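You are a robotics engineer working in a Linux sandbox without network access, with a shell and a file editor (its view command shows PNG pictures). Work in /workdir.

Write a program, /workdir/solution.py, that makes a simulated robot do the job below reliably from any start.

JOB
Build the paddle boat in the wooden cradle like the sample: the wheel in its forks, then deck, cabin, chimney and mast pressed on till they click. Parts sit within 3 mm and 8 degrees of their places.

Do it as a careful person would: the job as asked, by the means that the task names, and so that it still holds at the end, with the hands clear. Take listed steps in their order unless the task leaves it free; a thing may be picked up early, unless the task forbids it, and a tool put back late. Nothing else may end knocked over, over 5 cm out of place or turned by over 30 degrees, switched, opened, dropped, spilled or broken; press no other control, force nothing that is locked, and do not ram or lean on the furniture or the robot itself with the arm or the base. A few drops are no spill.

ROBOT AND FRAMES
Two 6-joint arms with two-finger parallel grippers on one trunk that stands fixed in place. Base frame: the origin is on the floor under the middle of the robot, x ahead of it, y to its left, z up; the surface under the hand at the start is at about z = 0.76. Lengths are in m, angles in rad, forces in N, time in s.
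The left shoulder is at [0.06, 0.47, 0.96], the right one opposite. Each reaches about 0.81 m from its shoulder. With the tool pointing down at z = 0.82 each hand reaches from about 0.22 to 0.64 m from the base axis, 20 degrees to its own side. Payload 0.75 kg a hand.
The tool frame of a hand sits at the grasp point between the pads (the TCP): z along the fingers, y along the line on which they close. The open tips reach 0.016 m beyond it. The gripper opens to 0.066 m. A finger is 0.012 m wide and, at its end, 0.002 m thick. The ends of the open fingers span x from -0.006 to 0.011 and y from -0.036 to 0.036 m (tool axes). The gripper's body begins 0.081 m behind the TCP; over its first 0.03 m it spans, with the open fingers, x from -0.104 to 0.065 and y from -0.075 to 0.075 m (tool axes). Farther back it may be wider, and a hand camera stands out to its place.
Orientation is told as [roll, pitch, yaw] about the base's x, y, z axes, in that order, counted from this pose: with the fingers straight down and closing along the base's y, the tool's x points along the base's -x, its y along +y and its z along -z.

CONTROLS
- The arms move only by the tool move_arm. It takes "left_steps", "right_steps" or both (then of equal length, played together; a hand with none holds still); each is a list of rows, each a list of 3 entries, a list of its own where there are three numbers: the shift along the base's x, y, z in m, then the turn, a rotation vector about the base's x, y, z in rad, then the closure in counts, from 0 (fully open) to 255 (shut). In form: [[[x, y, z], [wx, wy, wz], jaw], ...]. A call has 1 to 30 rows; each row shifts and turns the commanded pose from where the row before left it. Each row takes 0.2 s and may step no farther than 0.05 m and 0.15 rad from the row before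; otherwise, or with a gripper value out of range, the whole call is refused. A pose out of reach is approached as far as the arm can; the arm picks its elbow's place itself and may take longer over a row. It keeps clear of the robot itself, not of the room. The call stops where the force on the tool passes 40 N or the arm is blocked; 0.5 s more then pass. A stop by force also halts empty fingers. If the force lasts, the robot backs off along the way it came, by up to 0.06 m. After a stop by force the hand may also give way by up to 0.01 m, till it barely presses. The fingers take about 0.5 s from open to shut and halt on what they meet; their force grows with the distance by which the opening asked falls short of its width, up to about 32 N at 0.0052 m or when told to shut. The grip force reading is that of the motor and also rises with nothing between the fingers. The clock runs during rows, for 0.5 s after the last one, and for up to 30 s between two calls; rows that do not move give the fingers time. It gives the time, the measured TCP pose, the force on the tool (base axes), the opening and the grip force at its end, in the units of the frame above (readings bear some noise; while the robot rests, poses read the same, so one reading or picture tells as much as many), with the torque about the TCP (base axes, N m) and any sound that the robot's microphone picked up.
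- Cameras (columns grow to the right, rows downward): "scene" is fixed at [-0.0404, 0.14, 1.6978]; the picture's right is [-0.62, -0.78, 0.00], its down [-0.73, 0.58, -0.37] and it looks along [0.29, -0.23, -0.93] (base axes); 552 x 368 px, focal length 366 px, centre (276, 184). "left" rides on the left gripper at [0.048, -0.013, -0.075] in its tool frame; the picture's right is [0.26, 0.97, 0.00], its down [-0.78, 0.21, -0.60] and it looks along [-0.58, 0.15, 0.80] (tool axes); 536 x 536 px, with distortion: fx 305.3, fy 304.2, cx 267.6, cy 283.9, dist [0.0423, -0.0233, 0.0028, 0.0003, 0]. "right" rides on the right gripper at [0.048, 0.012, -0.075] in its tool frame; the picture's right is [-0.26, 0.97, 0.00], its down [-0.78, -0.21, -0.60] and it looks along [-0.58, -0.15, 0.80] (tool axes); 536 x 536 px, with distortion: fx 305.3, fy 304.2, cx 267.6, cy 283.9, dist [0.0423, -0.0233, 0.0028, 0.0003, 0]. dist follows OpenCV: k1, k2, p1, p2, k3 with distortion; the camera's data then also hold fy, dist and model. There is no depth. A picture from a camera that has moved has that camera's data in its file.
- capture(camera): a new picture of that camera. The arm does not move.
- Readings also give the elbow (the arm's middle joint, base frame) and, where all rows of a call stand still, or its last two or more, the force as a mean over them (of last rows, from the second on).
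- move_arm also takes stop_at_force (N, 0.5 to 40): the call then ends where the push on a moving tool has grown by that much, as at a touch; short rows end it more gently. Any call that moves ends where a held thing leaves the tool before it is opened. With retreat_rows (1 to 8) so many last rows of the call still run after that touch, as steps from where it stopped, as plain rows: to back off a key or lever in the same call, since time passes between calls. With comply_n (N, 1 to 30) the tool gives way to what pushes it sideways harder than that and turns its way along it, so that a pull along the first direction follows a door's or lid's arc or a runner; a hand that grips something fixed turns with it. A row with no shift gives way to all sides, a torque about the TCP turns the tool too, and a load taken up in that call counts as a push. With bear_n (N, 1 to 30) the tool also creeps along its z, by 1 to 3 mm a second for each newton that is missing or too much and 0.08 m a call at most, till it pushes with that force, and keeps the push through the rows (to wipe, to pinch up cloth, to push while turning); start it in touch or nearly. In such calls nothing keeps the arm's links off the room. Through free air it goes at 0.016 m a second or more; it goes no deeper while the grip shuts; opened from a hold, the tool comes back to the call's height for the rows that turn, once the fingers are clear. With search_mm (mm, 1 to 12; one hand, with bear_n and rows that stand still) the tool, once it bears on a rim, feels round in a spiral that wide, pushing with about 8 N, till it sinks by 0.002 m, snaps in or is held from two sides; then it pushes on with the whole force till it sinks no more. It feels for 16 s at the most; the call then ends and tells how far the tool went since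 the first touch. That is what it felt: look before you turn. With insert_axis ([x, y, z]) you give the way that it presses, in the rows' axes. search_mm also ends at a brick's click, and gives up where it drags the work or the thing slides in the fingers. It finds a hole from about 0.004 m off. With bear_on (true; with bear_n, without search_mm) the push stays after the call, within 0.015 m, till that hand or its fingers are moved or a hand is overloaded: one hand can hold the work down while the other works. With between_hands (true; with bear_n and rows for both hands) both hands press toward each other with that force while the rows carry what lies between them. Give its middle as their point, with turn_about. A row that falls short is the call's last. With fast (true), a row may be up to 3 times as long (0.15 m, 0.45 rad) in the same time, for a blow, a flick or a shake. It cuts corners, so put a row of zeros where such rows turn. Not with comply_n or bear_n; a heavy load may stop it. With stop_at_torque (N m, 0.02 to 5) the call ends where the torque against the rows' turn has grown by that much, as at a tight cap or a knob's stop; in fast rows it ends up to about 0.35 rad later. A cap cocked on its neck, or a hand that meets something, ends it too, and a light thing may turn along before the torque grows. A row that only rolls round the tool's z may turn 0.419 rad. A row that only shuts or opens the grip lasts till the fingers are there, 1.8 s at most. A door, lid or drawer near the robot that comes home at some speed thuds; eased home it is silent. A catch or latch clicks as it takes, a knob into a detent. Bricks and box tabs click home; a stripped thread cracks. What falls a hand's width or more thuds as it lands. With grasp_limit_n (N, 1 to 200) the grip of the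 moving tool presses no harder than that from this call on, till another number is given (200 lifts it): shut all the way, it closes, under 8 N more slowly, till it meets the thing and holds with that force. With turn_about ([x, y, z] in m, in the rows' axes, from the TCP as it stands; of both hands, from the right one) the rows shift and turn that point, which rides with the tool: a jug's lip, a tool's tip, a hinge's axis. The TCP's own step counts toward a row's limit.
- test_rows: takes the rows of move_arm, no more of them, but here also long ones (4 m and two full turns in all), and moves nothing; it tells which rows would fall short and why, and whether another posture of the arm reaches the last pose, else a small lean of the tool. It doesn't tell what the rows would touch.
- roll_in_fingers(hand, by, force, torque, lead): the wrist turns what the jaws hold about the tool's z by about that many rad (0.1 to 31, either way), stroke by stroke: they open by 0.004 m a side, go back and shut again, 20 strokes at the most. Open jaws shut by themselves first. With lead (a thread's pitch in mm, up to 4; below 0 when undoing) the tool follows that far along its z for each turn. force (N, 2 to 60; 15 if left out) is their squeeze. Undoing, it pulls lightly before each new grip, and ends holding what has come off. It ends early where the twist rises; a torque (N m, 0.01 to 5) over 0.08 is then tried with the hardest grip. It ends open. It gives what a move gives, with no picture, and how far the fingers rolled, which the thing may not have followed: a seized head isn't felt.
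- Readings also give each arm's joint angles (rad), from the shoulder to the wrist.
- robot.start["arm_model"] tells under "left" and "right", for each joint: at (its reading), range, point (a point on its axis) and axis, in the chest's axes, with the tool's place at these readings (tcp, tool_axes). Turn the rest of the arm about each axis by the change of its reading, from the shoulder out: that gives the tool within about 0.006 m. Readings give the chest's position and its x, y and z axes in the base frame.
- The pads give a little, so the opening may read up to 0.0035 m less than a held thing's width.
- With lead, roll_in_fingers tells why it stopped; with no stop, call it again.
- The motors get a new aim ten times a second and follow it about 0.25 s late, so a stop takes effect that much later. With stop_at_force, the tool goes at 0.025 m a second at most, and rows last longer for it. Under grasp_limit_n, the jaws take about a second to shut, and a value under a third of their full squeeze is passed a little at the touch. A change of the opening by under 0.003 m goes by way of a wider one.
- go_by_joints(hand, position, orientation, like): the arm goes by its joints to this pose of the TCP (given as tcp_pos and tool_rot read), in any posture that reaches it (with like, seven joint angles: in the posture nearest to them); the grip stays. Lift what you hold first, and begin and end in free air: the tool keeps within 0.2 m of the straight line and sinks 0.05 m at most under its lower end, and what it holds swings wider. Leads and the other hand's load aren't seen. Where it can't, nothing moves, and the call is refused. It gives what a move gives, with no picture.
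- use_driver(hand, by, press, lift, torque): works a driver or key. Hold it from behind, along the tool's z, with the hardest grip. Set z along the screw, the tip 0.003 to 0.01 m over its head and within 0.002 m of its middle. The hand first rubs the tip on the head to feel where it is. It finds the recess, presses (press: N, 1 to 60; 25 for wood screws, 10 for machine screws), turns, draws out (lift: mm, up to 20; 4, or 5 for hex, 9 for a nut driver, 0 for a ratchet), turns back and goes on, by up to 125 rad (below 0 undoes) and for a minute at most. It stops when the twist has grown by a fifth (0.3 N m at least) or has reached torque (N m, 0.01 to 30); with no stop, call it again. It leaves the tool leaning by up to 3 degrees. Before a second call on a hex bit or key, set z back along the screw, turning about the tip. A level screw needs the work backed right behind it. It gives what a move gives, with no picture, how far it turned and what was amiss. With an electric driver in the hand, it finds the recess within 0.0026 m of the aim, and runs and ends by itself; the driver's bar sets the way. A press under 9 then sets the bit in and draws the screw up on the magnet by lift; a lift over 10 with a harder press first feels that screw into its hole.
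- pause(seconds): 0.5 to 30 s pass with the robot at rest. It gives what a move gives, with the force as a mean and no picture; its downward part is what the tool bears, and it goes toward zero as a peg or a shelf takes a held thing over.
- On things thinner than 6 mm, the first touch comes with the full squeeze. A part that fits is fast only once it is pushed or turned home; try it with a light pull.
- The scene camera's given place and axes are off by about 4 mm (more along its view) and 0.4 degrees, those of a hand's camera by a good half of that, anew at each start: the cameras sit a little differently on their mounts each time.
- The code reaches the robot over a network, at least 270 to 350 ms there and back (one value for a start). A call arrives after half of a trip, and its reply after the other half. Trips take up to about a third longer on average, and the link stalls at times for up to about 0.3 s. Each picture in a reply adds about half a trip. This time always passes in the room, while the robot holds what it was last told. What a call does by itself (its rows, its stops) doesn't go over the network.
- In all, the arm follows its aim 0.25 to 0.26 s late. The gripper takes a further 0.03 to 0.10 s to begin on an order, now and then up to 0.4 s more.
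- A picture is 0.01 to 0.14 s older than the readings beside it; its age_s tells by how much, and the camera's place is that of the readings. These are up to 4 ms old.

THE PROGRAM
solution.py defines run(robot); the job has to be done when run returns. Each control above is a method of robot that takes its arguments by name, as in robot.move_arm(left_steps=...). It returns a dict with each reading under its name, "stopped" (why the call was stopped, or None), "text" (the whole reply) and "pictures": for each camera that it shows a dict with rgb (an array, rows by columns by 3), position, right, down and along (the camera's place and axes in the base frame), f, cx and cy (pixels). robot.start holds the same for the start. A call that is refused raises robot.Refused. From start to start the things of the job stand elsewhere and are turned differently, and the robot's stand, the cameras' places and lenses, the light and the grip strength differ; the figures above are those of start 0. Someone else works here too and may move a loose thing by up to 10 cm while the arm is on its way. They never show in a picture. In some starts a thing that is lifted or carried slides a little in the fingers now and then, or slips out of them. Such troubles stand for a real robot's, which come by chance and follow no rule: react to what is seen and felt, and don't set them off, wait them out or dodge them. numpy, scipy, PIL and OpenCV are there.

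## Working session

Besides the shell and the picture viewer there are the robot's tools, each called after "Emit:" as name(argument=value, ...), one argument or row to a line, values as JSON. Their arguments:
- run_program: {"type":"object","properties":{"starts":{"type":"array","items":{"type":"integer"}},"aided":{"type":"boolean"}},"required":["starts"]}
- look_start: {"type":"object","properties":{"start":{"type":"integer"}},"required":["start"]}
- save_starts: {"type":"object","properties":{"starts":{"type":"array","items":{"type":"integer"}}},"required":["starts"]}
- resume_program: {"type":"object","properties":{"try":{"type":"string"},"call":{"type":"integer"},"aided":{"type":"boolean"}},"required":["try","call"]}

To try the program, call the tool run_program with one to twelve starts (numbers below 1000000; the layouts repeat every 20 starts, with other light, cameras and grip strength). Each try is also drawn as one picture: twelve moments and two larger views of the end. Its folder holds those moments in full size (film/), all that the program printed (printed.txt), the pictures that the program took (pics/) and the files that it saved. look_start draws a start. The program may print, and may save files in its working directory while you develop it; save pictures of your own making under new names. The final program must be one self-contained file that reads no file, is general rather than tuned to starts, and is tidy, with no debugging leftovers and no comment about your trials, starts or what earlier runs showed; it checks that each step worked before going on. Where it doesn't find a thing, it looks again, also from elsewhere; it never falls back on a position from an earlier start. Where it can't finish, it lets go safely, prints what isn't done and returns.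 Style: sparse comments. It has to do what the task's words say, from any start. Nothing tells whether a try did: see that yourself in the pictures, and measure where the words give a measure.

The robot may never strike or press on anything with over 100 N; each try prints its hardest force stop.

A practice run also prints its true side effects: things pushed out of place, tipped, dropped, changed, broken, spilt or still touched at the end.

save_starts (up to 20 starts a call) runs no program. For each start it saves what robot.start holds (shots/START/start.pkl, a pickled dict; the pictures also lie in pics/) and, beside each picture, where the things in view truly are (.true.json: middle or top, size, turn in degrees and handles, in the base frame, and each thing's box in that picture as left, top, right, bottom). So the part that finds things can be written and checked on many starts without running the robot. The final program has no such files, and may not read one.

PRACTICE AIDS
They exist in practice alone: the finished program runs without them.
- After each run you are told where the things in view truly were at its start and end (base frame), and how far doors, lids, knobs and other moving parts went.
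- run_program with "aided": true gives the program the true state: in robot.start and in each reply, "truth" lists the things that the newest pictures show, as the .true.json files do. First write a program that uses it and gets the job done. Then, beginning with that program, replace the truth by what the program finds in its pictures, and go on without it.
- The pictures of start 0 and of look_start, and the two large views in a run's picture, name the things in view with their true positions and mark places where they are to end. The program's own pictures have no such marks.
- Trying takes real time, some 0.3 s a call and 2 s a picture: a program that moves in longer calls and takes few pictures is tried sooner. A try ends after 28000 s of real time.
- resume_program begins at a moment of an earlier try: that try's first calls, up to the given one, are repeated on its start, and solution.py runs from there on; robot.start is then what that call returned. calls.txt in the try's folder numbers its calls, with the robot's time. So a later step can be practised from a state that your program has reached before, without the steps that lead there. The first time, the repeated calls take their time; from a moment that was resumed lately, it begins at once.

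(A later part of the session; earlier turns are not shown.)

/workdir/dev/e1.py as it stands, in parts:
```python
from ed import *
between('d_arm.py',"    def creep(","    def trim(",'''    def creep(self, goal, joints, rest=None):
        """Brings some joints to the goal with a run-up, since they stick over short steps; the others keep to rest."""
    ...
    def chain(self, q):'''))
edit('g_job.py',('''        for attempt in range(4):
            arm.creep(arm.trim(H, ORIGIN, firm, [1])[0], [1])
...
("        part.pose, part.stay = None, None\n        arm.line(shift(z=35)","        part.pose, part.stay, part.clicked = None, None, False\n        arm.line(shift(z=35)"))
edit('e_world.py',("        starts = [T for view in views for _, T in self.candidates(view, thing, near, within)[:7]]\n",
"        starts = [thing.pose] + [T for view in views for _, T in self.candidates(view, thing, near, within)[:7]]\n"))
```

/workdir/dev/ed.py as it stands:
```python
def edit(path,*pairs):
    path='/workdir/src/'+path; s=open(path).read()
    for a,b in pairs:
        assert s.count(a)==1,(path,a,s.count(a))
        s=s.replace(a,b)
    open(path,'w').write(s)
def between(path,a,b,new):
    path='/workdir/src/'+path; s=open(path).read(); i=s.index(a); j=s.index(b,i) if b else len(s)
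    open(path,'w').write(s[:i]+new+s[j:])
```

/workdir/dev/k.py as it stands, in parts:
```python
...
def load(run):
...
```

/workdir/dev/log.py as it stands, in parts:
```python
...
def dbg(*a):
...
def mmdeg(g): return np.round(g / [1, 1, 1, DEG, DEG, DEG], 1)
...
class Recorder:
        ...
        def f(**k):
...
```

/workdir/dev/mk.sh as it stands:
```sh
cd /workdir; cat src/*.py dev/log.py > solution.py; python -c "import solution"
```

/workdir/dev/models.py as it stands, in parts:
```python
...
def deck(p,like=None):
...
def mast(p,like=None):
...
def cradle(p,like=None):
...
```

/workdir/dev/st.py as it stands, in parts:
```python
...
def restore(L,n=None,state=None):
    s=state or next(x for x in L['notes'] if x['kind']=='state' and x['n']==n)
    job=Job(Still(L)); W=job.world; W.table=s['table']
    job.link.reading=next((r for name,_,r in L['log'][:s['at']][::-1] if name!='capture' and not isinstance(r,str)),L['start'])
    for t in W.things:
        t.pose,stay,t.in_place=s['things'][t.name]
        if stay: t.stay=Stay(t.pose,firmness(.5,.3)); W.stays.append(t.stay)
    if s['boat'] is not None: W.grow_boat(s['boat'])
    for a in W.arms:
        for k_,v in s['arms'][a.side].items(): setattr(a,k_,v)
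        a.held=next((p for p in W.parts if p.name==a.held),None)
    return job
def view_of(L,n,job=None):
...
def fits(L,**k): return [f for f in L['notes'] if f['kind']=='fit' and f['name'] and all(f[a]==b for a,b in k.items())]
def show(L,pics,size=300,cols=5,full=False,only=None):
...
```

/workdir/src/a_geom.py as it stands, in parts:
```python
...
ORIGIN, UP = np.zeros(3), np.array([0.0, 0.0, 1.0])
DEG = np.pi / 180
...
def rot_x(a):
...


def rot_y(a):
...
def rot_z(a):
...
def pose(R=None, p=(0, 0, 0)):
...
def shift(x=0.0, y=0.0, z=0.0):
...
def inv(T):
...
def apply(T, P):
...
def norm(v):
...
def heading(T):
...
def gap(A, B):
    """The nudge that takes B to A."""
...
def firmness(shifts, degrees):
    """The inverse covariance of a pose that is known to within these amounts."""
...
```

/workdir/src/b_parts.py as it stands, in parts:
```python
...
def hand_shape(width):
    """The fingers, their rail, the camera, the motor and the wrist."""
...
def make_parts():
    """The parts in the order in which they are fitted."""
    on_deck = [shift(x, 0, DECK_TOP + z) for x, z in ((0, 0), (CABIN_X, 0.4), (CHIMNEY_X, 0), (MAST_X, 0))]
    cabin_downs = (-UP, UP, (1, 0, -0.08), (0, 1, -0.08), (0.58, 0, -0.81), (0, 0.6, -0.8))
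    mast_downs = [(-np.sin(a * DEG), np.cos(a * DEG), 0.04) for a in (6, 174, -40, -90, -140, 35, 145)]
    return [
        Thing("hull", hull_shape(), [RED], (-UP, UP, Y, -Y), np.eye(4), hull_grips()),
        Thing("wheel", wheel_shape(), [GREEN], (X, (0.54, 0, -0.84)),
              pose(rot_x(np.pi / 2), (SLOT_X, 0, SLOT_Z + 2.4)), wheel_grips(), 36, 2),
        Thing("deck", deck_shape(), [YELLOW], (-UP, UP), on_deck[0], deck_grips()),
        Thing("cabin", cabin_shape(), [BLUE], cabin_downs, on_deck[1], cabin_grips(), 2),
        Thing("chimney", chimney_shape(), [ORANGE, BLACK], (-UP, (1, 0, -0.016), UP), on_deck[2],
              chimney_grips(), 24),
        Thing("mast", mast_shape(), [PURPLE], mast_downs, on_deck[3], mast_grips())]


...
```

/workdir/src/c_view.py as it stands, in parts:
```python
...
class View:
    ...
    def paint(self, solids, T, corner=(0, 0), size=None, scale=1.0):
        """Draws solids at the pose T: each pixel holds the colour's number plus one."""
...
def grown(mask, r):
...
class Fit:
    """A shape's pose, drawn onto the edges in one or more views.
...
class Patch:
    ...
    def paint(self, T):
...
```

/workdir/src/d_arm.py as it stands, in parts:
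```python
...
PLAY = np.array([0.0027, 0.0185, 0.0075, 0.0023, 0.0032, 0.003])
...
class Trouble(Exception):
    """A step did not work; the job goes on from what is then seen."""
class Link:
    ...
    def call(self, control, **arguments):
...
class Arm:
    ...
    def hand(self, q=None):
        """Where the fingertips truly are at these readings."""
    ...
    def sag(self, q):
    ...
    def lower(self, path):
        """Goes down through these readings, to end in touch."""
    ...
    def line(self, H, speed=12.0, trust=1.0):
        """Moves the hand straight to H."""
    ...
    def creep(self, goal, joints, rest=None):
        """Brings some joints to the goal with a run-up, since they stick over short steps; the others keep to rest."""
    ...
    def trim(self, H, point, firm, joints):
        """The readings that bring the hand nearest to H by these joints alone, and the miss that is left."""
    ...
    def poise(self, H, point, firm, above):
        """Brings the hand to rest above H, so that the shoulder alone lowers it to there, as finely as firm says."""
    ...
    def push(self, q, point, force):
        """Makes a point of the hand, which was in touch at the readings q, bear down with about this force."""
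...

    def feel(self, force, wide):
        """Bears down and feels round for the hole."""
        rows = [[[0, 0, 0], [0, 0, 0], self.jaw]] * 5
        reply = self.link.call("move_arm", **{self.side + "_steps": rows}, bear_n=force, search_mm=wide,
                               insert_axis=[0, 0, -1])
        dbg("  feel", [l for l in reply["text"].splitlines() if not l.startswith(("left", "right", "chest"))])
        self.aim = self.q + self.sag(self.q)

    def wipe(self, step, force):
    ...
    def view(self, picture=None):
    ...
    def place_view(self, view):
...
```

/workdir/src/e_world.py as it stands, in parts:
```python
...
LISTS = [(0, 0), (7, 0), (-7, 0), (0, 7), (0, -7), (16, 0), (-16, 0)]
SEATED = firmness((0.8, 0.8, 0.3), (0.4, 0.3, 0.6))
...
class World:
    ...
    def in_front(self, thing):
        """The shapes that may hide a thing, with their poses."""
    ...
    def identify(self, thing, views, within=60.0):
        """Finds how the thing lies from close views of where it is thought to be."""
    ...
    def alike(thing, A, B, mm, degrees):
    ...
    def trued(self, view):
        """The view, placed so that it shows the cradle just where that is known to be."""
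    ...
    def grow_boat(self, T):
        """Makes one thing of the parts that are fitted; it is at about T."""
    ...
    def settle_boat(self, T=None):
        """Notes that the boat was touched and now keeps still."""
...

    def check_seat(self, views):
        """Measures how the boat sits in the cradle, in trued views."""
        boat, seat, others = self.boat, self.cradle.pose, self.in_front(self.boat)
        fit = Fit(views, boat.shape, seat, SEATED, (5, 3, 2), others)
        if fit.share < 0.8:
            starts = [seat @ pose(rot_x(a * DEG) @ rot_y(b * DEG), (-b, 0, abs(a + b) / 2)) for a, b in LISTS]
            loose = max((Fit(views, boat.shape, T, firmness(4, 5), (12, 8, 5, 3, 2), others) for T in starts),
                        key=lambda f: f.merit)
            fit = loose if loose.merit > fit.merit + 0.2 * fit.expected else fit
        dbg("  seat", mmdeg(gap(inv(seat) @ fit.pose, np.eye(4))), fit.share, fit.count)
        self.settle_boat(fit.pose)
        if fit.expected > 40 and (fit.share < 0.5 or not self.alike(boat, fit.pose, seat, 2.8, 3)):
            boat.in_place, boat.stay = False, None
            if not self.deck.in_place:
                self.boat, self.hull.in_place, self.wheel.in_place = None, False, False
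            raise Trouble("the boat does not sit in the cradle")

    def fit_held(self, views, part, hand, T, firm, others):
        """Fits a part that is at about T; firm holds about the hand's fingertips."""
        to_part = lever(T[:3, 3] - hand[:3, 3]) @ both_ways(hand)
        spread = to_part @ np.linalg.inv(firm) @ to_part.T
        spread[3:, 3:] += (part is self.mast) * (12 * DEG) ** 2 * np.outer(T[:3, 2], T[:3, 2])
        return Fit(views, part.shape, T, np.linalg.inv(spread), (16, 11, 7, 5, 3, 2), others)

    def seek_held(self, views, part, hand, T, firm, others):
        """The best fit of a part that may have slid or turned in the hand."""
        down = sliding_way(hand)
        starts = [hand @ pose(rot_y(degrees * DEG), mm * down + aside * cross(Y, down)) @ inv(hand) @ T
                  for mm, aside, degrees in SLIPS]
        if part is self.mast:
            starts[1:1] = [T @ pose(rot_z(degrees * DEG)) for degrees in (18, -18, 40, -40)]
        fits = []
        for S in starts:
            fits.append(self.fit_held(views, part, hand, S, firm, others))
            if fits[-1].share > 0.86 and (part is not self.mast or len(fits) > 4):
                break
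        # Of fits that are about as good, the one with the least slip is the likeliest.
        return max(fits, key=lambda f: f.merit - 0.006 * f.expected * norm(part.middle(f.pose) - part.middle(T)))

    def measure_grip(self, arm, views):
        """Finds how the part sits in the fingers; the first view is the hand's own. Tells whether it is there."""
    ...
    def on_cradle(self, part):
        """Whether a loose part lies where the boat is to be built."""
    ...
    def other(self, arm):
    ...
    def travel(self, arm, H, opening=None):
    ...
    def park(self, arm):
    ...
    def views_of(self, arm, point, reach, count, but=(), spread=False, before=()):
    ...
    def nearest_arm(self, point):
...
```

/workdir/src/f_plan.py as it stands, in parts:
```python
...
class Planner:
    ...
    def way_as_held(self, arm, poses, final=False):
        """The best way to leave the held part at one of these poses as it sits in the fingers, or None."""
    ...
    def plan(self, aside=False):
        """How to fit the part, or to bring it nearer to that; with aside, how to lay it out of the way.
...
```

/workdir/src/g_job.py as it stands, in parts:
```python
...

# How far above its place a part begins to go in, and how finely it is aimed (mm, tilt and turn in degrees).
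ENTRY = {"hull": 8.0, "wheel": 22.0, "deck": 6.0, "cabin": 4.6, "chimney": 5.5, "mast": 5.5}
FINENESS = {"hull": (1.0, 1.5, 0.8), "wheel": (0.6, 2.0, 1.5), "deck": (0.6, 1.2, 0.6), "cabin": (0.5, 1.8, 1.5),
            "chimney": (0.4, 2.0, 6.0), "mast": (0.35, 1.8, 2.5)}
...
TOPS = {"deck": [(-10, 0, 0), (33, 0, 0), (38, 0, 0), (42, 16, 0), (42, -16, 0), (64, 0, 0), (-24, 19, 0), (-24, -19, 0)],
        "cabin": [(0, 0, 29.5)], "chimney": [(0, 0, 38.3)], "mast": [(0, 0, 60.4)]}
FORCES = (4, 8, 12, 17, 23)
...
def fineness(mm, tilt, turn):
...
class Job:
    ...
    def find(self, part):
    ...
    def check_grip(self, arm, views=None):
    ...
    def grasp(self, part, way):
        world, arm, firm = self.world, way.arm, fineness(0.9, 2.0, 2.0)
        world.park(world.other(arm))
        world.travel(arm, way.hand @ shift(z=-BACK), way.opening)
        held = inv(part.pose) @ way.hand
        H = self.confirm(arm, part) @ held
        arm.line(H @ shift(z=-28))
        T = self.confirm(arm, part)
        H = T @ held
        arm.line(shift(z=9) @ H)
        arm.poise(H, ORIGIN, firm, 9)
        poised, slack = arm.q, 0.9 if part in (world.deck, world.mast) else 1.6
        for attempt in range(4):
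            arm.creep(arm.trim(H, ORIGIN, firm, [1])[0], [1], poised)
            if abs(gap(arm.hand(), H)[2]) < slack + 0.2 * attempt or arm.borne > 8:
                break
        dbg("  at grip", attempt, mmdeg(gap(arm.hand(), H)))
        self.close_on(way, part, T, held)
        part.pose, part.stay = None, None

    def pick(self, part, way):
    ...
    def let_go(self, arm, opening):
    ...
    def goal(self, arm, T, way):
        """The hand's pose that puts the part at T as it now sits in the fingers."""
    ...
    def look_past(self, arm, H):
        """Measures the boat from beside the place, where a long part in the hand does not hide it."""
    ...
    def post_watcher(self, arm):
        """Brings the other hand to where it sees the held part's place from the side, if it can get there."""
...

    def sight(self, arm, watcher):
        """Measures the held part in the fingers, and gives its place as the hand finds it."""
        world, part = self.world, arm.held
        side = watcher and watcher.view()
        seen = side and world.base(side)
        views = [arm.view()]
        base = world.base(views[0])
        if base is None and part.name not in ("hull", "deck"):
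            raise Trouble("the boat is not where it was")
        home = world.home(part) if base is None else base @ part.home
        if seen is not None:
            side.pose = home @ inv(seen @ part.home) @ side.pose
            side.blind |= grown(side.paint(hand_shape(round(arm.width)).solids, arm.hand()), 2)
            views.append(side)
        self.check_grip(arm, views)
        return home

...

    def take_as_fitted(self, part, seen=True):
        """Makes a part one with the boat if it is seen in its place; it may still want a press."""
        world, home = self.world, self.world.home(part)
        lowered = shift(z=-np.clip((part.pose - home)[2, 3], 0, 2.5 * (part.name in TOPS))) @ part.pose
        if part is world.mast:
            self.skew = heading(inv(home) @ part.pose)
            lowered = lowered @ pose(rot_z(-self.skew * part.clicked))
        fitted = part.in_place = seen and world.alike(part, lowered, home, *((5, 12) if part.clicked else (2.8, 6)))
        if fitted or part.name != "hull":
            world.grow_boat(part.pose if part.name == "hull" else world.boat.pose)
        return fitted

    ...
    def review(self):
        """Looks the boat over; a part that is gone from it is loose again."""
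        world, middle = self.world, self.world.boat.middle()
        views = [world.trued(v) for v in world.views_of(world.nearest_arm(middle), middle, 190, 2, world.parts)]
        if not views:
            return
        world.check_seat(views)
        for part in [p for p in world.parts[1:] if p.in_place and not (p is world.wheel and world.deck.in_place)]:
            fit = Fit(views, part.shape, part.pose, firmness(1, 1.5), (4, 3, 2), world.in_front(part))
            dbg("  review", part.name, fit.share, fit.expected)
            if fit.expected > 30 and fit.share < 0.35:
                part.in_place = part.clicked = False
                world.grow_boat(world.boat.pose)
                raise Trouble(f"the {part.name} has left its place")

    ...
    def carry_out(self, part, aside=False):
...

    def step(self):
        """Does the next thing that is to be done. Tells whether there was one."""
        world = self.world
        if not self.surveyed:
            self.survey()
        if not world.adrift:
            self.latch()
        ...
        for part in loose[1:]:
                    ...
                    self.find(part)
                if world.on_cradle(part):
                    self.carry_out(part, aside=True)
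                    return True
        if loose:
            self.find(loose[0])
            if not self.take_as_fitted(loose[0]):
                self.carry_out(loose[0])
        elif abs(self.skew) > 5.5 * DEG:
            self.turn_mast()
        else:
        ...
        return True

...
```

View /workdir/pics/z.png

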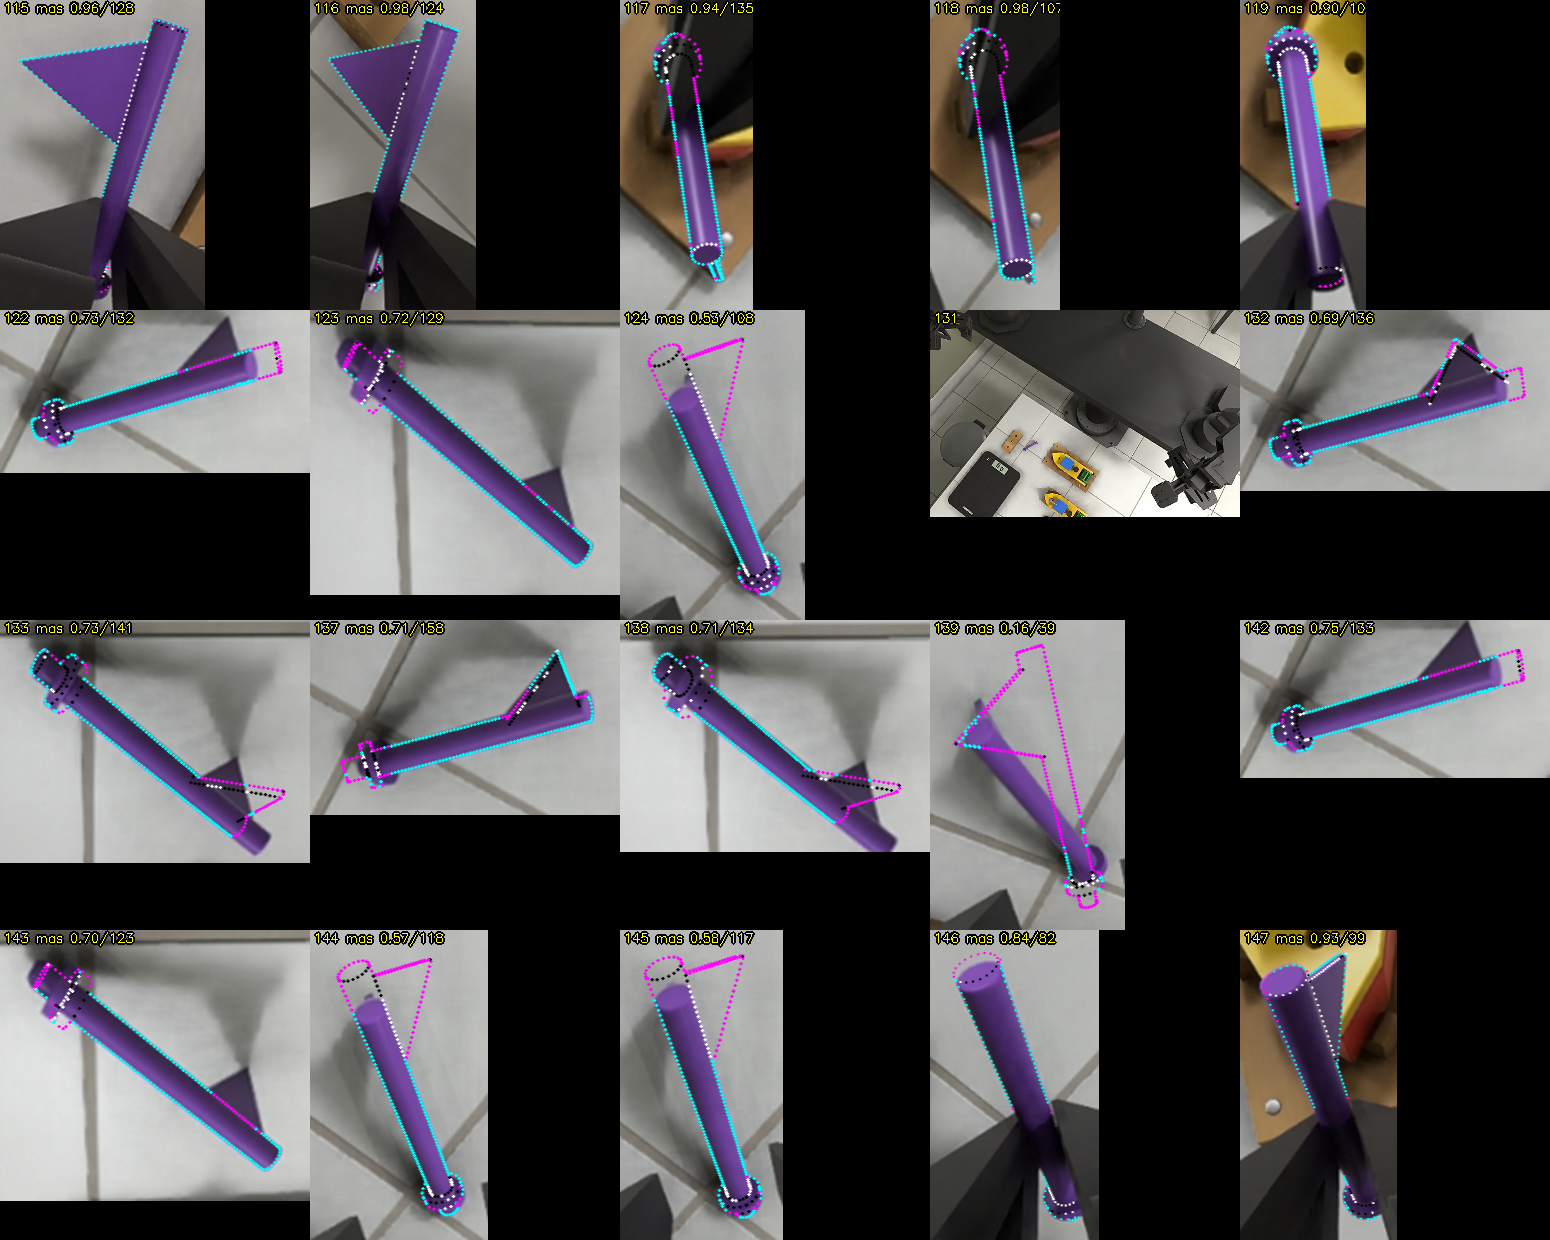

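```bash
cd /workdir; sed -n '/^class Outline/,/^def blobs/p' src/c_view.py | head -150; cat dev/t13.py
```

```text
class Outline:
    """The edge points of a shape that a view shows, for a pose T in the camera's frame."""

    def __init__(self, view, shape, T, others=()):
        self.view = view
        eye = inv(T)[:3, 3]
        points, along, colour = shape.samples(eye)
        P = apply(T, points)
        uv = view.project(P)
        index = np.flatnonzero((P[:, 2] > 15) & view.within(uv))
        if len(index):
            index = index[view.blind[uv[index, 1].astype(int), uv[index, 0].astype(int)] == 0]
        if len(index):
            index = index[shape.first_hit(eye, points[index], 0.12)[0] > 1 - 0.7 / P[index, 2]]
        for other, To in others:
            if len(index):
                back = inv(To)
                index = index[other.first_hit(back[:3, 3], apply(back, P[index]), -0.3)[0] > 1 - 2.5 / P[index, 2]]
        across = np.cross(along[index], unit(points[index] - eye))
        index, across = (a[np.linalg.norm(across, axis=1) > 0.25] for a in (index, across))
        self.index, self.points = index, points[index]
        self.colour = colour[index]
        self.rim = np.zeros(len(index), bool)
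        self.normal = np.zeros((len(index), 2))
        self.uv = uv[index]
        if not len(index):
            return
        across = unit(across) * (1.5 * P[index, 2] / view.f[0])[:, None]
        colours = np.array([s.colour for s in shape.solids])
        sides = []
        for sign in (1, -1):
            t, which = shape.first_hit(eye, self.points + sign * across)
            sides.append(np.where(np.isfinite(t), colours[which], -1))
        flip = (sides[0] == self.colour) & (sides[1] != self.colour)
        self.rim = (sides[0] == self.colour) != (sides[1] == self.colour)
        across[flip] *= -1
        tangent = unit(view.project(apply(T, self.points + 0.2 * along[index])) - self.uv)
        self.normal = np.c_[-tangent[:, 1], tangent[:, 0]]
        outward = view.project(apply(T, self.points + across)) - self.uv
        self.normal *= np.sign((self.normal * outward).sum(1) + 1e-9)[:, None]
        self.points += shape.rounding(eye, len(points))[index]
        self.uv = view.project(apply(T, self.points))

    def match(self, reach, inner=True):
        """Seeks each point's edge along its normal. Sets the places found and their weights."""
        view, n = self.view, len(self.index)
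        self.found, self.weight, self.offset = self.uv.copy(), np.zeros(n), np.zeros(n)
        if not n:
            return self
        pitch = 0.5 if reach < 6 else 1.0
        s = np.arange(-reach - 3, reach + 3.01, pitch)
        line = self.uv[:, None] + s[None, :, None] * self.normal[:, None]
        side = np.c_[-self.normal[:, 1], self.normal[:, 0]][:, None]
        rgb = sum(sample(view.smooth, line + k * side) for k in (-1.2, 0, 1.2)) / 3
        like = np.zeros((n, len(s)), np.float32)
        for c in np.unique(self.colour):
            like[self.colour == c] = sample(view.likeness(c), line[self.colour == c])
        hidden = sample(view.blind, line).astype(bool) | ~view.within(line, 0)
        a, b = int(round(1 / pitch)), int(round(2.5 / pitch))
        mid = slice(b, len(s) - b)
        slope = np.linalg.norm(np.roll(rgb, -a, 1) - np.roll(rgb, a, 1), axis=2)
        peak = ((slope >= np.roll(slope, 1, 1)) & (slope > np.roll(slope, -1, 1)))[:, mid]
        inside, outside = like[:, :-2 * b], like[:, 2 * b:]
        level = slope[:, mid] / (12 + 0.15 * np.linalg.norm(rgb[:, mid], axis=2))
        strength = np.minimum(level, 1.0)
        rim = strength * np.clip(inside - outside + 0.15 * inside, 0, 1) * (0.8 + 0.05 * np.minimum(level, 4))
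        rim = np.maximum(rim, 0.25 * strength * (1 - outside) * (level > 0.4) * inner)
        crease = 0.5 * strength * (0.5 + 0.5 * np.maximum(inside, outside)) * (level > 0.2) * inner
        score = np.where(self.rim[:, None], rim, crease) * peak * ~hidden[:, mid] * (np.abs(s[mid]) <= reach)
        best = (score * np.exp(-0.5 * (s[mid] / (0.7 * reach)) ** 2)).argmax(1)
        rows = np.arange(n)
        lo, top, hi = (slope[rows, best + b + k] for k in (-1, 0, 1))
        self.offset = s[best + b] + pitch * np.clip(0.5 * (lo - hi) / np.minimum(lo - 2 * top + hi, -1e-6), -1, 1)
        self.found = self.uv + self.offset[:, None] * self.normal
        self.weight = np.where(score[rows, best] > 0.08, score[rows, best], 0)
        return self

    def misses(self, T):
        return ((self.view.project(apply(T, self.points)) - self.found) * self.normal).sum(1)

    def slopes(self, T):
        """How the misses change with a nudge of T."""
        P = apply(T, self.points)
        g = np.stack([((self.view.project(P + 0.01 * e) - self.view.project(P)) * self.normal).sum(1) / 0.01
                      for e in np.eye(3)], 1)
        return np.c_[g, np.cross(P - T[:3, 3], g)]


class Fit:
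    """A shape's pose, drawn onto the edges in one or more views.

    firm is the inverse covariance of the first guess; others are shapes, with their poses, that may hide it.
    """

    def __init__(self, views, shape, T, firm, reaches=(8, 5, 3, 2), others=()):
        anchor, swell = T, 0.0
        self.info = np.zeros((6, 6))
        for reach in reaches:
            lines = [self.outline(view, shape, T, others).match(reach, inner=reach < 5) for view in views]
            if sum(np.count_nonzero(line.weight) for line in lines) < 6:
                break
            for k in range(4):
                H, g = np.zeros((7, 7)), np.zeros(7)
                for line in lines:
                    seen = inv(line.view.pose) @ T
                    r = line.misses(seen) + swell * line.rim
                    w = line.weight / (1 + (r / max(0.45, reach / (2.0 + k))) ** 2) ** 2 / max(0.7, reach / 3) ** 2
                    J = np.c_[line.slopes(seen) @ both_ways(line.view.pose).T, line.rim]
                    H += J.T @ (J * w[:, None])
                    g += J.T @ (w * r)
                H[6, 6] += SWELL ** -2
                g[6] += swell * SWELL ** -2
                self.info = H[:6, :6] - np.outer(H[:6, 6], H[6, :6]) / H[6, 6]
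                H[:6, :6] += firm
                g[:6] += firm @ gap(T, anchor)
                d = -np.linalg.solve(H, g)
                T, swell = nudged(T, d), swell + d[6]
        self.pose = T
        self.lines = [self.outline(view, shape, T, others).match(2.5) for view in views]
        rim = np.concatenate([line.rim for line in self.lines])
        hit = np.concatenate([(line.weight > 0.12) & (np.abs(line.offset) < 1.3) for line in self.lines])
        self.count, self.expected = int((hit & rim).sum()), int(rim.sum())
        self.share = self.count / max(self.expected, 1)
        self.merit = float(np.where(rim, np.where(hit, 1, -0.7), np.where(hit, 0.4, -0.2)).sum())
        self.inner = int((hit & ~rim).sum()) / max(int((~rim).sum()), 10)

    @staticmethod
    def outline(view, shape, T, others):
        back = inv(view.pose)
        return Outline(view, shape, back @ T, [(other, back @ To) for other, To in others])


class Patch:
    """The piece of a view around a point, as far as it has a thing's colours."""

    def __init__(self, view, thing, point, hidden, seed=None):
        self.view, self.thing = view, thing
        radius = thing.shape.radius * view.pixels_per_mm(point)
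        self.scale = min(1.0, 45 / radius)
        self.margin = int(0.5 * radius * self.scale) + 2
        half = int(1.9 * radius + 6)
        self.corner = np.round(view.pixels(point)).astype(int) - half
        self.size = (int(2 * half * self.scale),) * 2
        warp = np.c_[np.eye(2), 0.5 - self.corner] * self.scale - [[0, 0, 0.5]]

        def cut(image):
            image = cv2.GaussianBlur(image.astype(np.float32), (0, 0), 0.35 / self.scale)
            return cv2.warpAffine(image, warp, self.size)

        self.free = cut(hidden == 0)
"""python t13.py RUNS parts [pics]: measure_grip again on the logged pictures; shows the change from the grip as taken"""
from st import *
for run in sys.argv[1].split(','):
  L=load(run); ims=[]; last=None; row=[]
  ns=sorted({f['views'][0][0] for f in fits(L) if f['caller']=='fit_held' and (f['name'] in sys.argv[2].split(',') or sys.argv[2]=='all')})
  if len(sys.argv)>3: ns=eval('list('+sys.argv[3]+')')
  for n in ns:
    job=restore(L,n); W=job.world; v=view_of(L,n,job); arm=v.arm
    if not arm.held: last=None; continue
    if last and last[0]==arm.held.name and last[3]==n-1 and last[4]==arm.side: arm.grip,arm.taken=last[1:3]
    else: first=arm.taken; print(f'\n{run[-6:]} {n} {arm.held.name[:3]}',end=' ')
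    ok=W.measure_grip(arm,[v]); f=Fit([v],arm.held.shape,arm.hand(v.q)@arm.grip,firmness(.01,.01),(2,),W.in_front(arm.held))
    last=(arm.held.name,arm.grip,arm.taken,n,arm.side)
    D=arm.grip@inv(first)
    print('(%.1f %.1f %.0f|%.0f)'%(D[0,3],D[2,3],rotvec(D)[1]/DEG,100*f.share) if ok else 'LOST',end=' ',flush=True)
    ims.append(draw(v,[(arm.held.shape,f.pose)],380))
save(ims[:10],5)
```

```bash
cd /workdir/dev; python - <<'E'
from ed import *
edit('b_parts.py',
("    mast_downs = [(-np.sin(a * DEG), np.cos(a * DEG), 0.04) for a in (6, 174, -40, -90, -140, 35, 145)]\n",
 "    mast_downs = [(-np.sin(a * DEG), np.cos(a * DEG), 0.04) for a in (6, 174, -40, -90, -140, 35, 145)]\n    mast_downs.append((-0.917, 0, 0.4))\n"))
edit('d_arm.py',
('''    def feel(self, force, wide):
        """Bears down and feels round for the hole."""
        rows = [[[0, 0, 0], [0, 0, 0], self.jaw]] * 5
        reply = self.link.call("move_arm", **{self.side + "_steps": rows}, bear_n=force, search_mm=wide,
                               insert_axis=[0, 0, -1])
        dbg("  feel", [l for l in reply["text"].splitlines() if not l.startswith(("left", "right", "chest"))])
        self.aim = self.q + self.sag(self.q)
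''','''    def steered(self, H, point):
        """The readings to aim at so that the wrist slides a point, which is in touch, to its place at H."""
        q = self.trim(H, point, firmness((0.3, 0.3, 2), 2), [3, 4, 5])[0]
        return q + PLAY * np.clip((q - self.q) / 0.002, -1, 1)
'''))
between('e_world.py','    def check_seat(self, views):','    def fit_held(','''    def shed(self):
        """Takes it that the part fitted last has come off the boat, which is out of its place."""
        last = [part for part in self.parts if part.in_place][-1]
        last.in_place, last.clicked, last.pose, self.boat = False, False, None, None
        if last is not self.hull:
            self.grow_boat(self.cradle.pose)
            self.boat.in_place, self.boat.pose, self.boat.stay = False, None, None

    def seated(self, views):
        """Measures the boat in trued views. Tells whether it sits in the cradle, for all that they show."""
        boat, seat, others = self.boat, self.cradle.pose, self.in_front(self.boat)
        if not views or self.on_cradle(self.deck):
            return True
        fit = Fit(views, boat.shape, seat, SEATED, (5, 3, 2), others)
        if fit.share < 0.8:
            starts = [seat @ pose(rot_x(a * DEG) @ rot_y(b * DEG), (-b, 0, abs(a + b) / 2)) for a, b in LISTS]
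            loose = max((Fit(views, boat.shape, T, firmness(4, 5), (12, 8, 5, 3, 2), others) for T in starts),
                        key=lambda f: f.merit)
            fit = loose if loose.merit > fit.merit + 0.2 * fit.expected else fit
        dbg("  seat", mmdeg(gap(inv(seat) @ fit.pose, np.eye(4))), fit.share, fit.count)
        self.settle_boat(fit.pose)
        return fit.expected < 100 or (fit.share > 0.5 and self.alike(boat, fit.pose, seat, 2.8, 3))

''')
edit('e_world.py',
('''        # Of fits that are about as good, the one with the least slip is the likeliest.
        return max(fits, key=lambda f: f.merit - 0.006 * f.expected * norm(part.middle(f.pose) - part.middle(T)))
''','''
        def slip(fit):
            roll = abs(heading(inv(T) @ fit.pose)) / DEG * (part is self.mast)
            return norm(part.middle(fit.pose) - part.middle(T)) + 0.6 * roll

        # Of fits that are about as good, the one with the least slip is the likeliest.
        return max(fits, key=lambda f: f.merit - 0.006 * f.expected * slip(f))
'''))
edit('g_job.py',
('''# How far above its place a part begins to go in, and how finely it is aimed (mm, tilt and turn in degrees).
''','''# How far above its place a part begins to go in and is safely in, and how finely it is aimed (mm, tilt and turn).
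'''),
('''FINENESS = {"hull"''','''INSIDE = {"hull": 4.0, "wheel": 4.0, "deck": 5.6, "cabin": 3.1, "chimney": 4.0, "mast": 4.0}
FINENESS = {"hull"'''),
('''        for attempt in range(4):
            arm.creep(arm.trim(H, ORIGIN, firm, [1])[0], [1], poised)
            if abs(gap(arm.hand(), H)[2]) < slack + 0.2 * attempt or arm.borne > 8:''','''        for attempt in range(6):
            arm.creep(arm.trim(H, ORIGIN, firm, [1])[0], [1], poised)
            if abs(gap(arm.hand(), H)[2]) < slack + 0.15 * attempt or arm.borne > 8:'''))
between('g_job.py','    def sight(self, arm, watcher):','    def take_as_fitted(','''    def sight(self, arm, watcher, must_see=False):
        """Measures the held part in the fingers, and gives its place as the hand finds it."""
        world, part = self.world, arm.held
        side = watcher and watcher.view()
        seen = side and world.base(side)
        views = [arm.view()]
        base = world.base(views[0])
        if must_see and base is None and seen is None:
            raise Trouble("the boat is not where it was")
        home = world.home(part) if base is None else base @ part.home
        if seen is not None:
            side.pose = home @ inv(seen @ part.home) @ side.pose
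            side.blind |= grown(side.paint(hand_shape(round(arm.width)).solids, arm.hand()), 2)
            views.append(side)
        self.check_grip(arm, views)
        return home

    def line_up(self, arm, way, lead, watched):
        """Brings the held part to rest over its place, off by the lead. Gives the hand's pose at home,
        the point that goes in and the hand that looks on."""
        world, part = self.world, arm.held
        entry, firm, long = ENTRY[part.name], fineness(*FINENESS[part.name]), part.name in ("hull", "deck")
        if long:
            self.look_past(arm, self.goal(arm, world.home(part), way))
        world.travel(arm, shift(z=entry + 16) @ self.goal(arm, world.home(part), way))
        watcher = self.post_watcher(arm) if watched else None
        for look in range(5):
            H = self.goal(arm, self.sight(arm, watcher, not (look or long)), way)
            point = apply(arm.grip, (0, 0, -entry * (part in (world.chimney, world.mast))))
            over = shift(*(lead + entry * UP)) @ H
            miss = arm.trim(over, point, firm, [1])[1]
            dbg("  look", miss)
            if look and miss < 1.3 + 0.1 * look:
                break
            arm.poise(over, point, firm, 8)
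        return H, point, watcher

    def insert(self, arm, H, point, lead):
        """Lowers the held part into its place and presses it till it clicks.
        Tells whether it is home, and how far aside it came down."""
        world, part, link = self.world, arm.held, self.link
        entry, firm = ENTRY[part.name], fineness(*FINENESS[part.name])
        pegged = part in (world.cabin, world.chimney, world.mast)
        sounds, aimed = link.snaps + link.pops, shift(*lead) @ H
        path = [arm.trim(shift(z=entry + z) @ aimed, point, firm, [1])[0] for z in (4, 1, -1.5)]
        heights = np.linspace(entry - 3, -1, 2 + int(entry / 4))
        arm.lower(path + [arm.trim(shift(z=z) @ aimed, point, firm, [1, 3, 4, 5])[0] for z in heights])
        touch, aside = arm.q, (apply(arm.hand(), point) - apply(H, point)) * (1, 1, 0)
        for force in FORCES:
            high = (apply(arm.hand(), point) - apply(H, point))[2]
            dbg("  down", np.round(apply(arm.hand(), point) - apply(H, point), 1), link.reading[arm.side + "_force"], force)
            if link.snaps + link.pops > sounds or (part.name not in TOPS and high < 2):
                return True, aside
            if force > 17 or high > 12 or (force > 8 and (high > INSIDE[part.name] or not pegged)):
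                break
            if high > INSIDE[part.name]:
                touch = arm.steered(shift(z=high) @ H, point)
            arm.push(touch, point, force)
        return False, aside

    def is_in(self, arm, watcher):
        """Looks whether the held part is so far in its place that it can be let go."""
        world, part = self.world, arm.held
        if part.name != "hull":
            world.settle_boat()
        home = self.sight(arm, watcher)
        T = arm.hand() @ arm.grip
        dbg("  seen", mmdeg(gap(T, home)))
        high = (T - home)[2, 3]
        return high < INSIDE[part.name] and world.alike(part, shift(z=-high) @ T, home, 3, 8)

    def way_home(self, arm):
        """The way to fit the held part. The mast may go in with its flag askew and be turned afterwards."""
        world, part = self.world, arm.held
        planner = Planner(world, part)
        for degrees in (0, 20, -20, 45, -45) if part is world.mast else (0,):
            way = planner.way_as_held(arm, [world.home(part) @ pose(rot_z(degrees * DEG))], True)
            if way:
                way.twin = pose(rot_z(degrees * DEG)) @ way.twin
                return way
        raise Trouble(f"the {part.name} cannot be fitted as it sits in the fingers")

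    def fit_on(self, arm):
        world, part, lead = self.world, arm.held, ORIGIN
        for attempt in range(7 if part is world.mast else 4):
            way = self.way_home(arm)
            H, point, watcher = self.line_up(arm, way, lead, attempt > 0 or part in (world.chimney, world.mast))
            snaps = self.link.snaps
            try:
                home, aside = self.insert(arm, H, point, lead)
            finally:
                part.clicked = part.name in TOPS and self.link.snaps > snaps
            home = home or self.is_in(arm, watcher)
            world.park(world.other(arm))
            if home:
                self.let_go(arm, way.opening)
                return self.check_fit(arm, part)
            lead = np.clip(lead - 0.5 * aside, -2, 2)
            arm.line(shift(z=20) @ arm.hand(), 6)
        raise Trouble(f"the {part.name} does not go in")

    def look_over(self, count):
        """Trued views of the boat."""
        world, middle = self.world, self.world.boat.middle()
        return [world.trued(v) for v in world.views_of(world.nearest_arm(middle), middle, 190, count, world.parts)]

    def check_seat(self, views):
        """Makes sure that the boat sits in the cradle, with more views if it seems not to."""
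        world = self.world
        if not (world.seated(views) or world.seated(self.look_over(3))):
            world.boat.in_place, world.boat.stay = False, None
            raise Trouble("the boat does not sit in the cradle")

    def check_fit(self, arm, part):
        """Looks whether the part that was just let go sits in its place."""
        world, left_at = self.world, part.pose
        views = [arm.view()] + world.views_of(arm, part.middle(), 150 + part.shape.radius / 2, 1, world.parts,
                                              before=[arm.hand()])
        views = [world.trued(view) for view in views]
        if part.clicked:
            part.in_place = True
            world.grow_boat(world.boat.pose)
            self.check_seat(views)
        starts = ((world.home(part), firmness(1.2, (1.2, 1.2, 4))), (left_at, firmness(2, 4)))
        spins = (0, 12, -12, 25, -25, 40, -40) if part is world.mast else (0,)
        fit = max((Fit(views, part.shape, T @ pose(rot_z(a * DEG)), firm, (8, 5, 3, 2), world.in_front(part))
                   for T, firm in starts for a in spins), key=lambda f: f.merit)
        dbg(" ", part.name, "sits", mmdeg(gap(inv(world.home(part)) @ fit.pose, np.eye(4))), fit.share, "snaps", self.link.snaps, "pops", self.link.pops)
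        part.pose, part.stay = fit.pose, None
        if not self.take_as_fitted(part, fit.share > 0.5):
            raise Trouble(f"the {part.name} does not sit in its place")

''')
edit('g_job.py',
('''        world, middle = self.world, self.world.boat.middle()
        views = [world.trued(v) for v in world.views_of(world.nearest_arm(middle), middle, 190, 2, world.parts)]
        if not views:
            return
        world.check_seat(views)
''','''        world, views = self.world, self.look_over(2)
        if not views:
            return
        self.check_seat(views)
'''),
('''                if world.on_cradle(part):
                    self.carry_out(part, aside=True)
                    return True
        if loose:
''','''                if world.on_cradle(part):
                    if world.adrift or not world.deck.in_place or not self.take_as_fitted(part):
                        self.carry_out(part, aside=True)
                    return True
        if world.adrift:
            self.reseat()
        elif loose:
'''),
('''    def step(self):''','''    def reseat(self):
        """Puts the boat, which is out of its place, back into the cradle."""
        world = self.world
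        try:
            self.find(world.boat)
        except Trouble:
            if world.boat.pose is None:
                world.shed()
            raise
        if not self.take_as_fitted(world.boat):
            self.carry_out(world.boat)
        if not world.adrift:
            self.review()

    def step(self):'''))
E
grep -n "def heading" -A3 ../src/a_geom.py; sed -i 's/    for a in W.arms:\n        for k_/X/' st.py; python - <<'E'
s=open('/workdir/dev/st.py').read()
s=s.replace("    if s['boat'] is not None: W.grow_boat(s['boat'])\n","    if s['boat'] is not None: W.grow_boat(s['boat']); W.boat.in_place=not s.get('adrift')\n")
open('/workdir/dev/st.py','w').write(s)
E
sh mk.sh; cat > t16.py <<'E'
"""python t16.py RUN pic...: seek_held again, showing the roll"""
from st import *
for run in sys.argv[1].split(','):
  L=load(run)
  ns=sorted({f['views'][0][0] for f in fits(L) if f['caller']=='fit_held' and f['name']=='mast'})
  for n in ns:
    job=restore(L,n); W=job.world; v=view_of(L,n,job); arm=v.arm
    if not arm.held: continue
    t=arm.taken; ok=W.measure_grip(arm,[v])
    print(f'{n}:{heading(inv(t)@arm.grip)/DEG:.0f}' if ok else f'{n}:LOST',end=' ',flush=True)
  print()
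E
python t16.py 033_start19,033_start17,032_start6,033_start16
python - <<'E'
from st import *
L=load('033_start19'); 
for ns in ((122,123),(132,133),(137,138),(142,143)):
    job=restore(L,ns[-1]); W=job.world; vs=[view_of(L,n,job) for n in ns]
    W.identify(W.mast,vs); print(np.round(W.mast.pose[2,:3],2), W.mast.middle(), Fit(vs,W.mast.shape,W.mast.pose,firmness(1,1),(3,2)).share)
E
```

```text
71:def heading(T):
72-    return float(np.arctan2(T[1, 0], T[0, 0]))
73-
74-
19:2 20:5 115:-3 116:-31 119:-7 146:32 147:-18 150:-1 152:2 154:0 
25:-4 26:-3 103:2 104:-2 107:0 109:1 111:-0 
19:-1 20:-1 78:44 79:-0 82:2 83:-0 84:-4 85:0 
93:-5 94:0 97:-2 99:-3 101:-0 103:-0 105:-0 107:1 109:-1 111:0 113:-1 115:-0 117:1 119:-2 121:0 
[-0.92 -0.26  0.28] [455.85 -54.07 779.73] 0.14917127071823205
[-0.62 -0.78  0.08] [447.08 -56.9  770.64] 0.08439897698209718
[-0.54 -0.82 -0.21] [447.43 -57.39 769.58] 0.07673267326732673
[-0.63 -0.78  0.08] [448.15 -55.6  774.88] 0.6641414141414141
```

```bash
cd /workdir/dev; sed -i 's/mast_downs.append((-0.917, 0, 0.4))/mast_downs.append((-0.917, 0, -0.4))/' ../src/b_parts.py; sh mk.sh; python - <<'E'
from st import *
L=load('033_start19'); 
for ns in ((122,123),(132,133),(137,138),(142,143)):
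    job=restore(L,ns[-1]); W=job.world; vs=[view_of(L,n,job) for n in ns]
    W.identify(W.mast,vs); vs=[v.arm.place_view(v) for v in vs]; print(np.round(W.mast.pose[2,:3],2), W.mast.middle(), Fit(vs,W.mast.shape,W.mast.pose,firmness(1,1),(3,2)).share)
p=Planner(W,W.mast).plan(); print(p and (p.cost,p.pick.arm.side,p.end and p.end.final))
E
sed -n '/^def guesses/,$p' ../src/c_view.py; grep -B3 -A3 "seeking chimney" ../runs/033_start16/dbg.txt; python st.py 033_start16 "[57,58,59,72,73,74,75]" 380 4 full
```

```text
[0.93 0.01 0.38] [453.12 -48.43 767.1 ] 0.9725
[0.92 0.01 0.38] [453.16 -48.04 767.48] 0.9801980198019802
[0.93 0.01 0.38] [452.78 -48.51 766.79] 0.9827586206896551
[0.93 0.01 0.38] [453.1  -48.12 767.16] 0.9800995024875622
(np.float64(6.259820319981426), 'right', True)
def guesses(view, thing, point, seed, hidden, level, rests=None):
    """Poses in which the thing would make this spot of colour, each with its score, best first."""
    patch = Patch(view, thing, point, hidden, grown(seed, 8 * view.pixels_per_mm(point)))
    pixel, out = view.pixels(point), []
    for R in thing.rests[:rests]:
        height = thing.middle(thing.resting(R, 0, 0, level))[2]
        x, y = view.on_level([pixel], height)[0, :2]
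        upright = abs(R[2, 2]) > 0.99
        turns = 1 if upright and thing.round else 24 // len(thing.twins) if upright else 24
        tried = [patch.slide(thing.resting(rot_z(k * 15 * DEG) @ R, x, y, level)) for k in range(turns)]
        peaks = [t for k, t in enumerate(tried) if t[0] >= max(tried[k - 1][0], tried[(k + 1) % turns][0])]
        for _, T in sorted(peaks, key=lambda t: -t[0])[:2]:
            for step in (6, 3):
                spun = [thing.resting(rot_z(a * DEG) @ T[:3, :3], *thing.middle(T)[:2], level) for a in (0, -step, step)]
                score, T = max((patch.slide(S) for S in spun), key=lambda t: t[0])
            out.append((score, T))
    return sorted(out, key=lambda t: -t[0])
[161/55]   down [ 1.7 -1.   1.5] [-5.8, 8.3, 4.5] 4
[166/57]   seat [ 0.4 -0.4  0.5 -0.3  0.1 -0. ] 0.88 954
[166/57]   cabin sits [ 0.   0.1 -0.1  0.8 -0.1  1.1] 0.92 snaps 2 pops 0
[171/59]   seeking chimney
[173/60]   seeking chimney
[203/74] chimney left left True 0.1
[211/76]   at grip 1 [ 0.3  0.4  0.   0.3  0.1 -0. ]
[219/79]   watched [-0.5  0.2 -0.6 -0.8 -0.2 -0. ] 0.9
```

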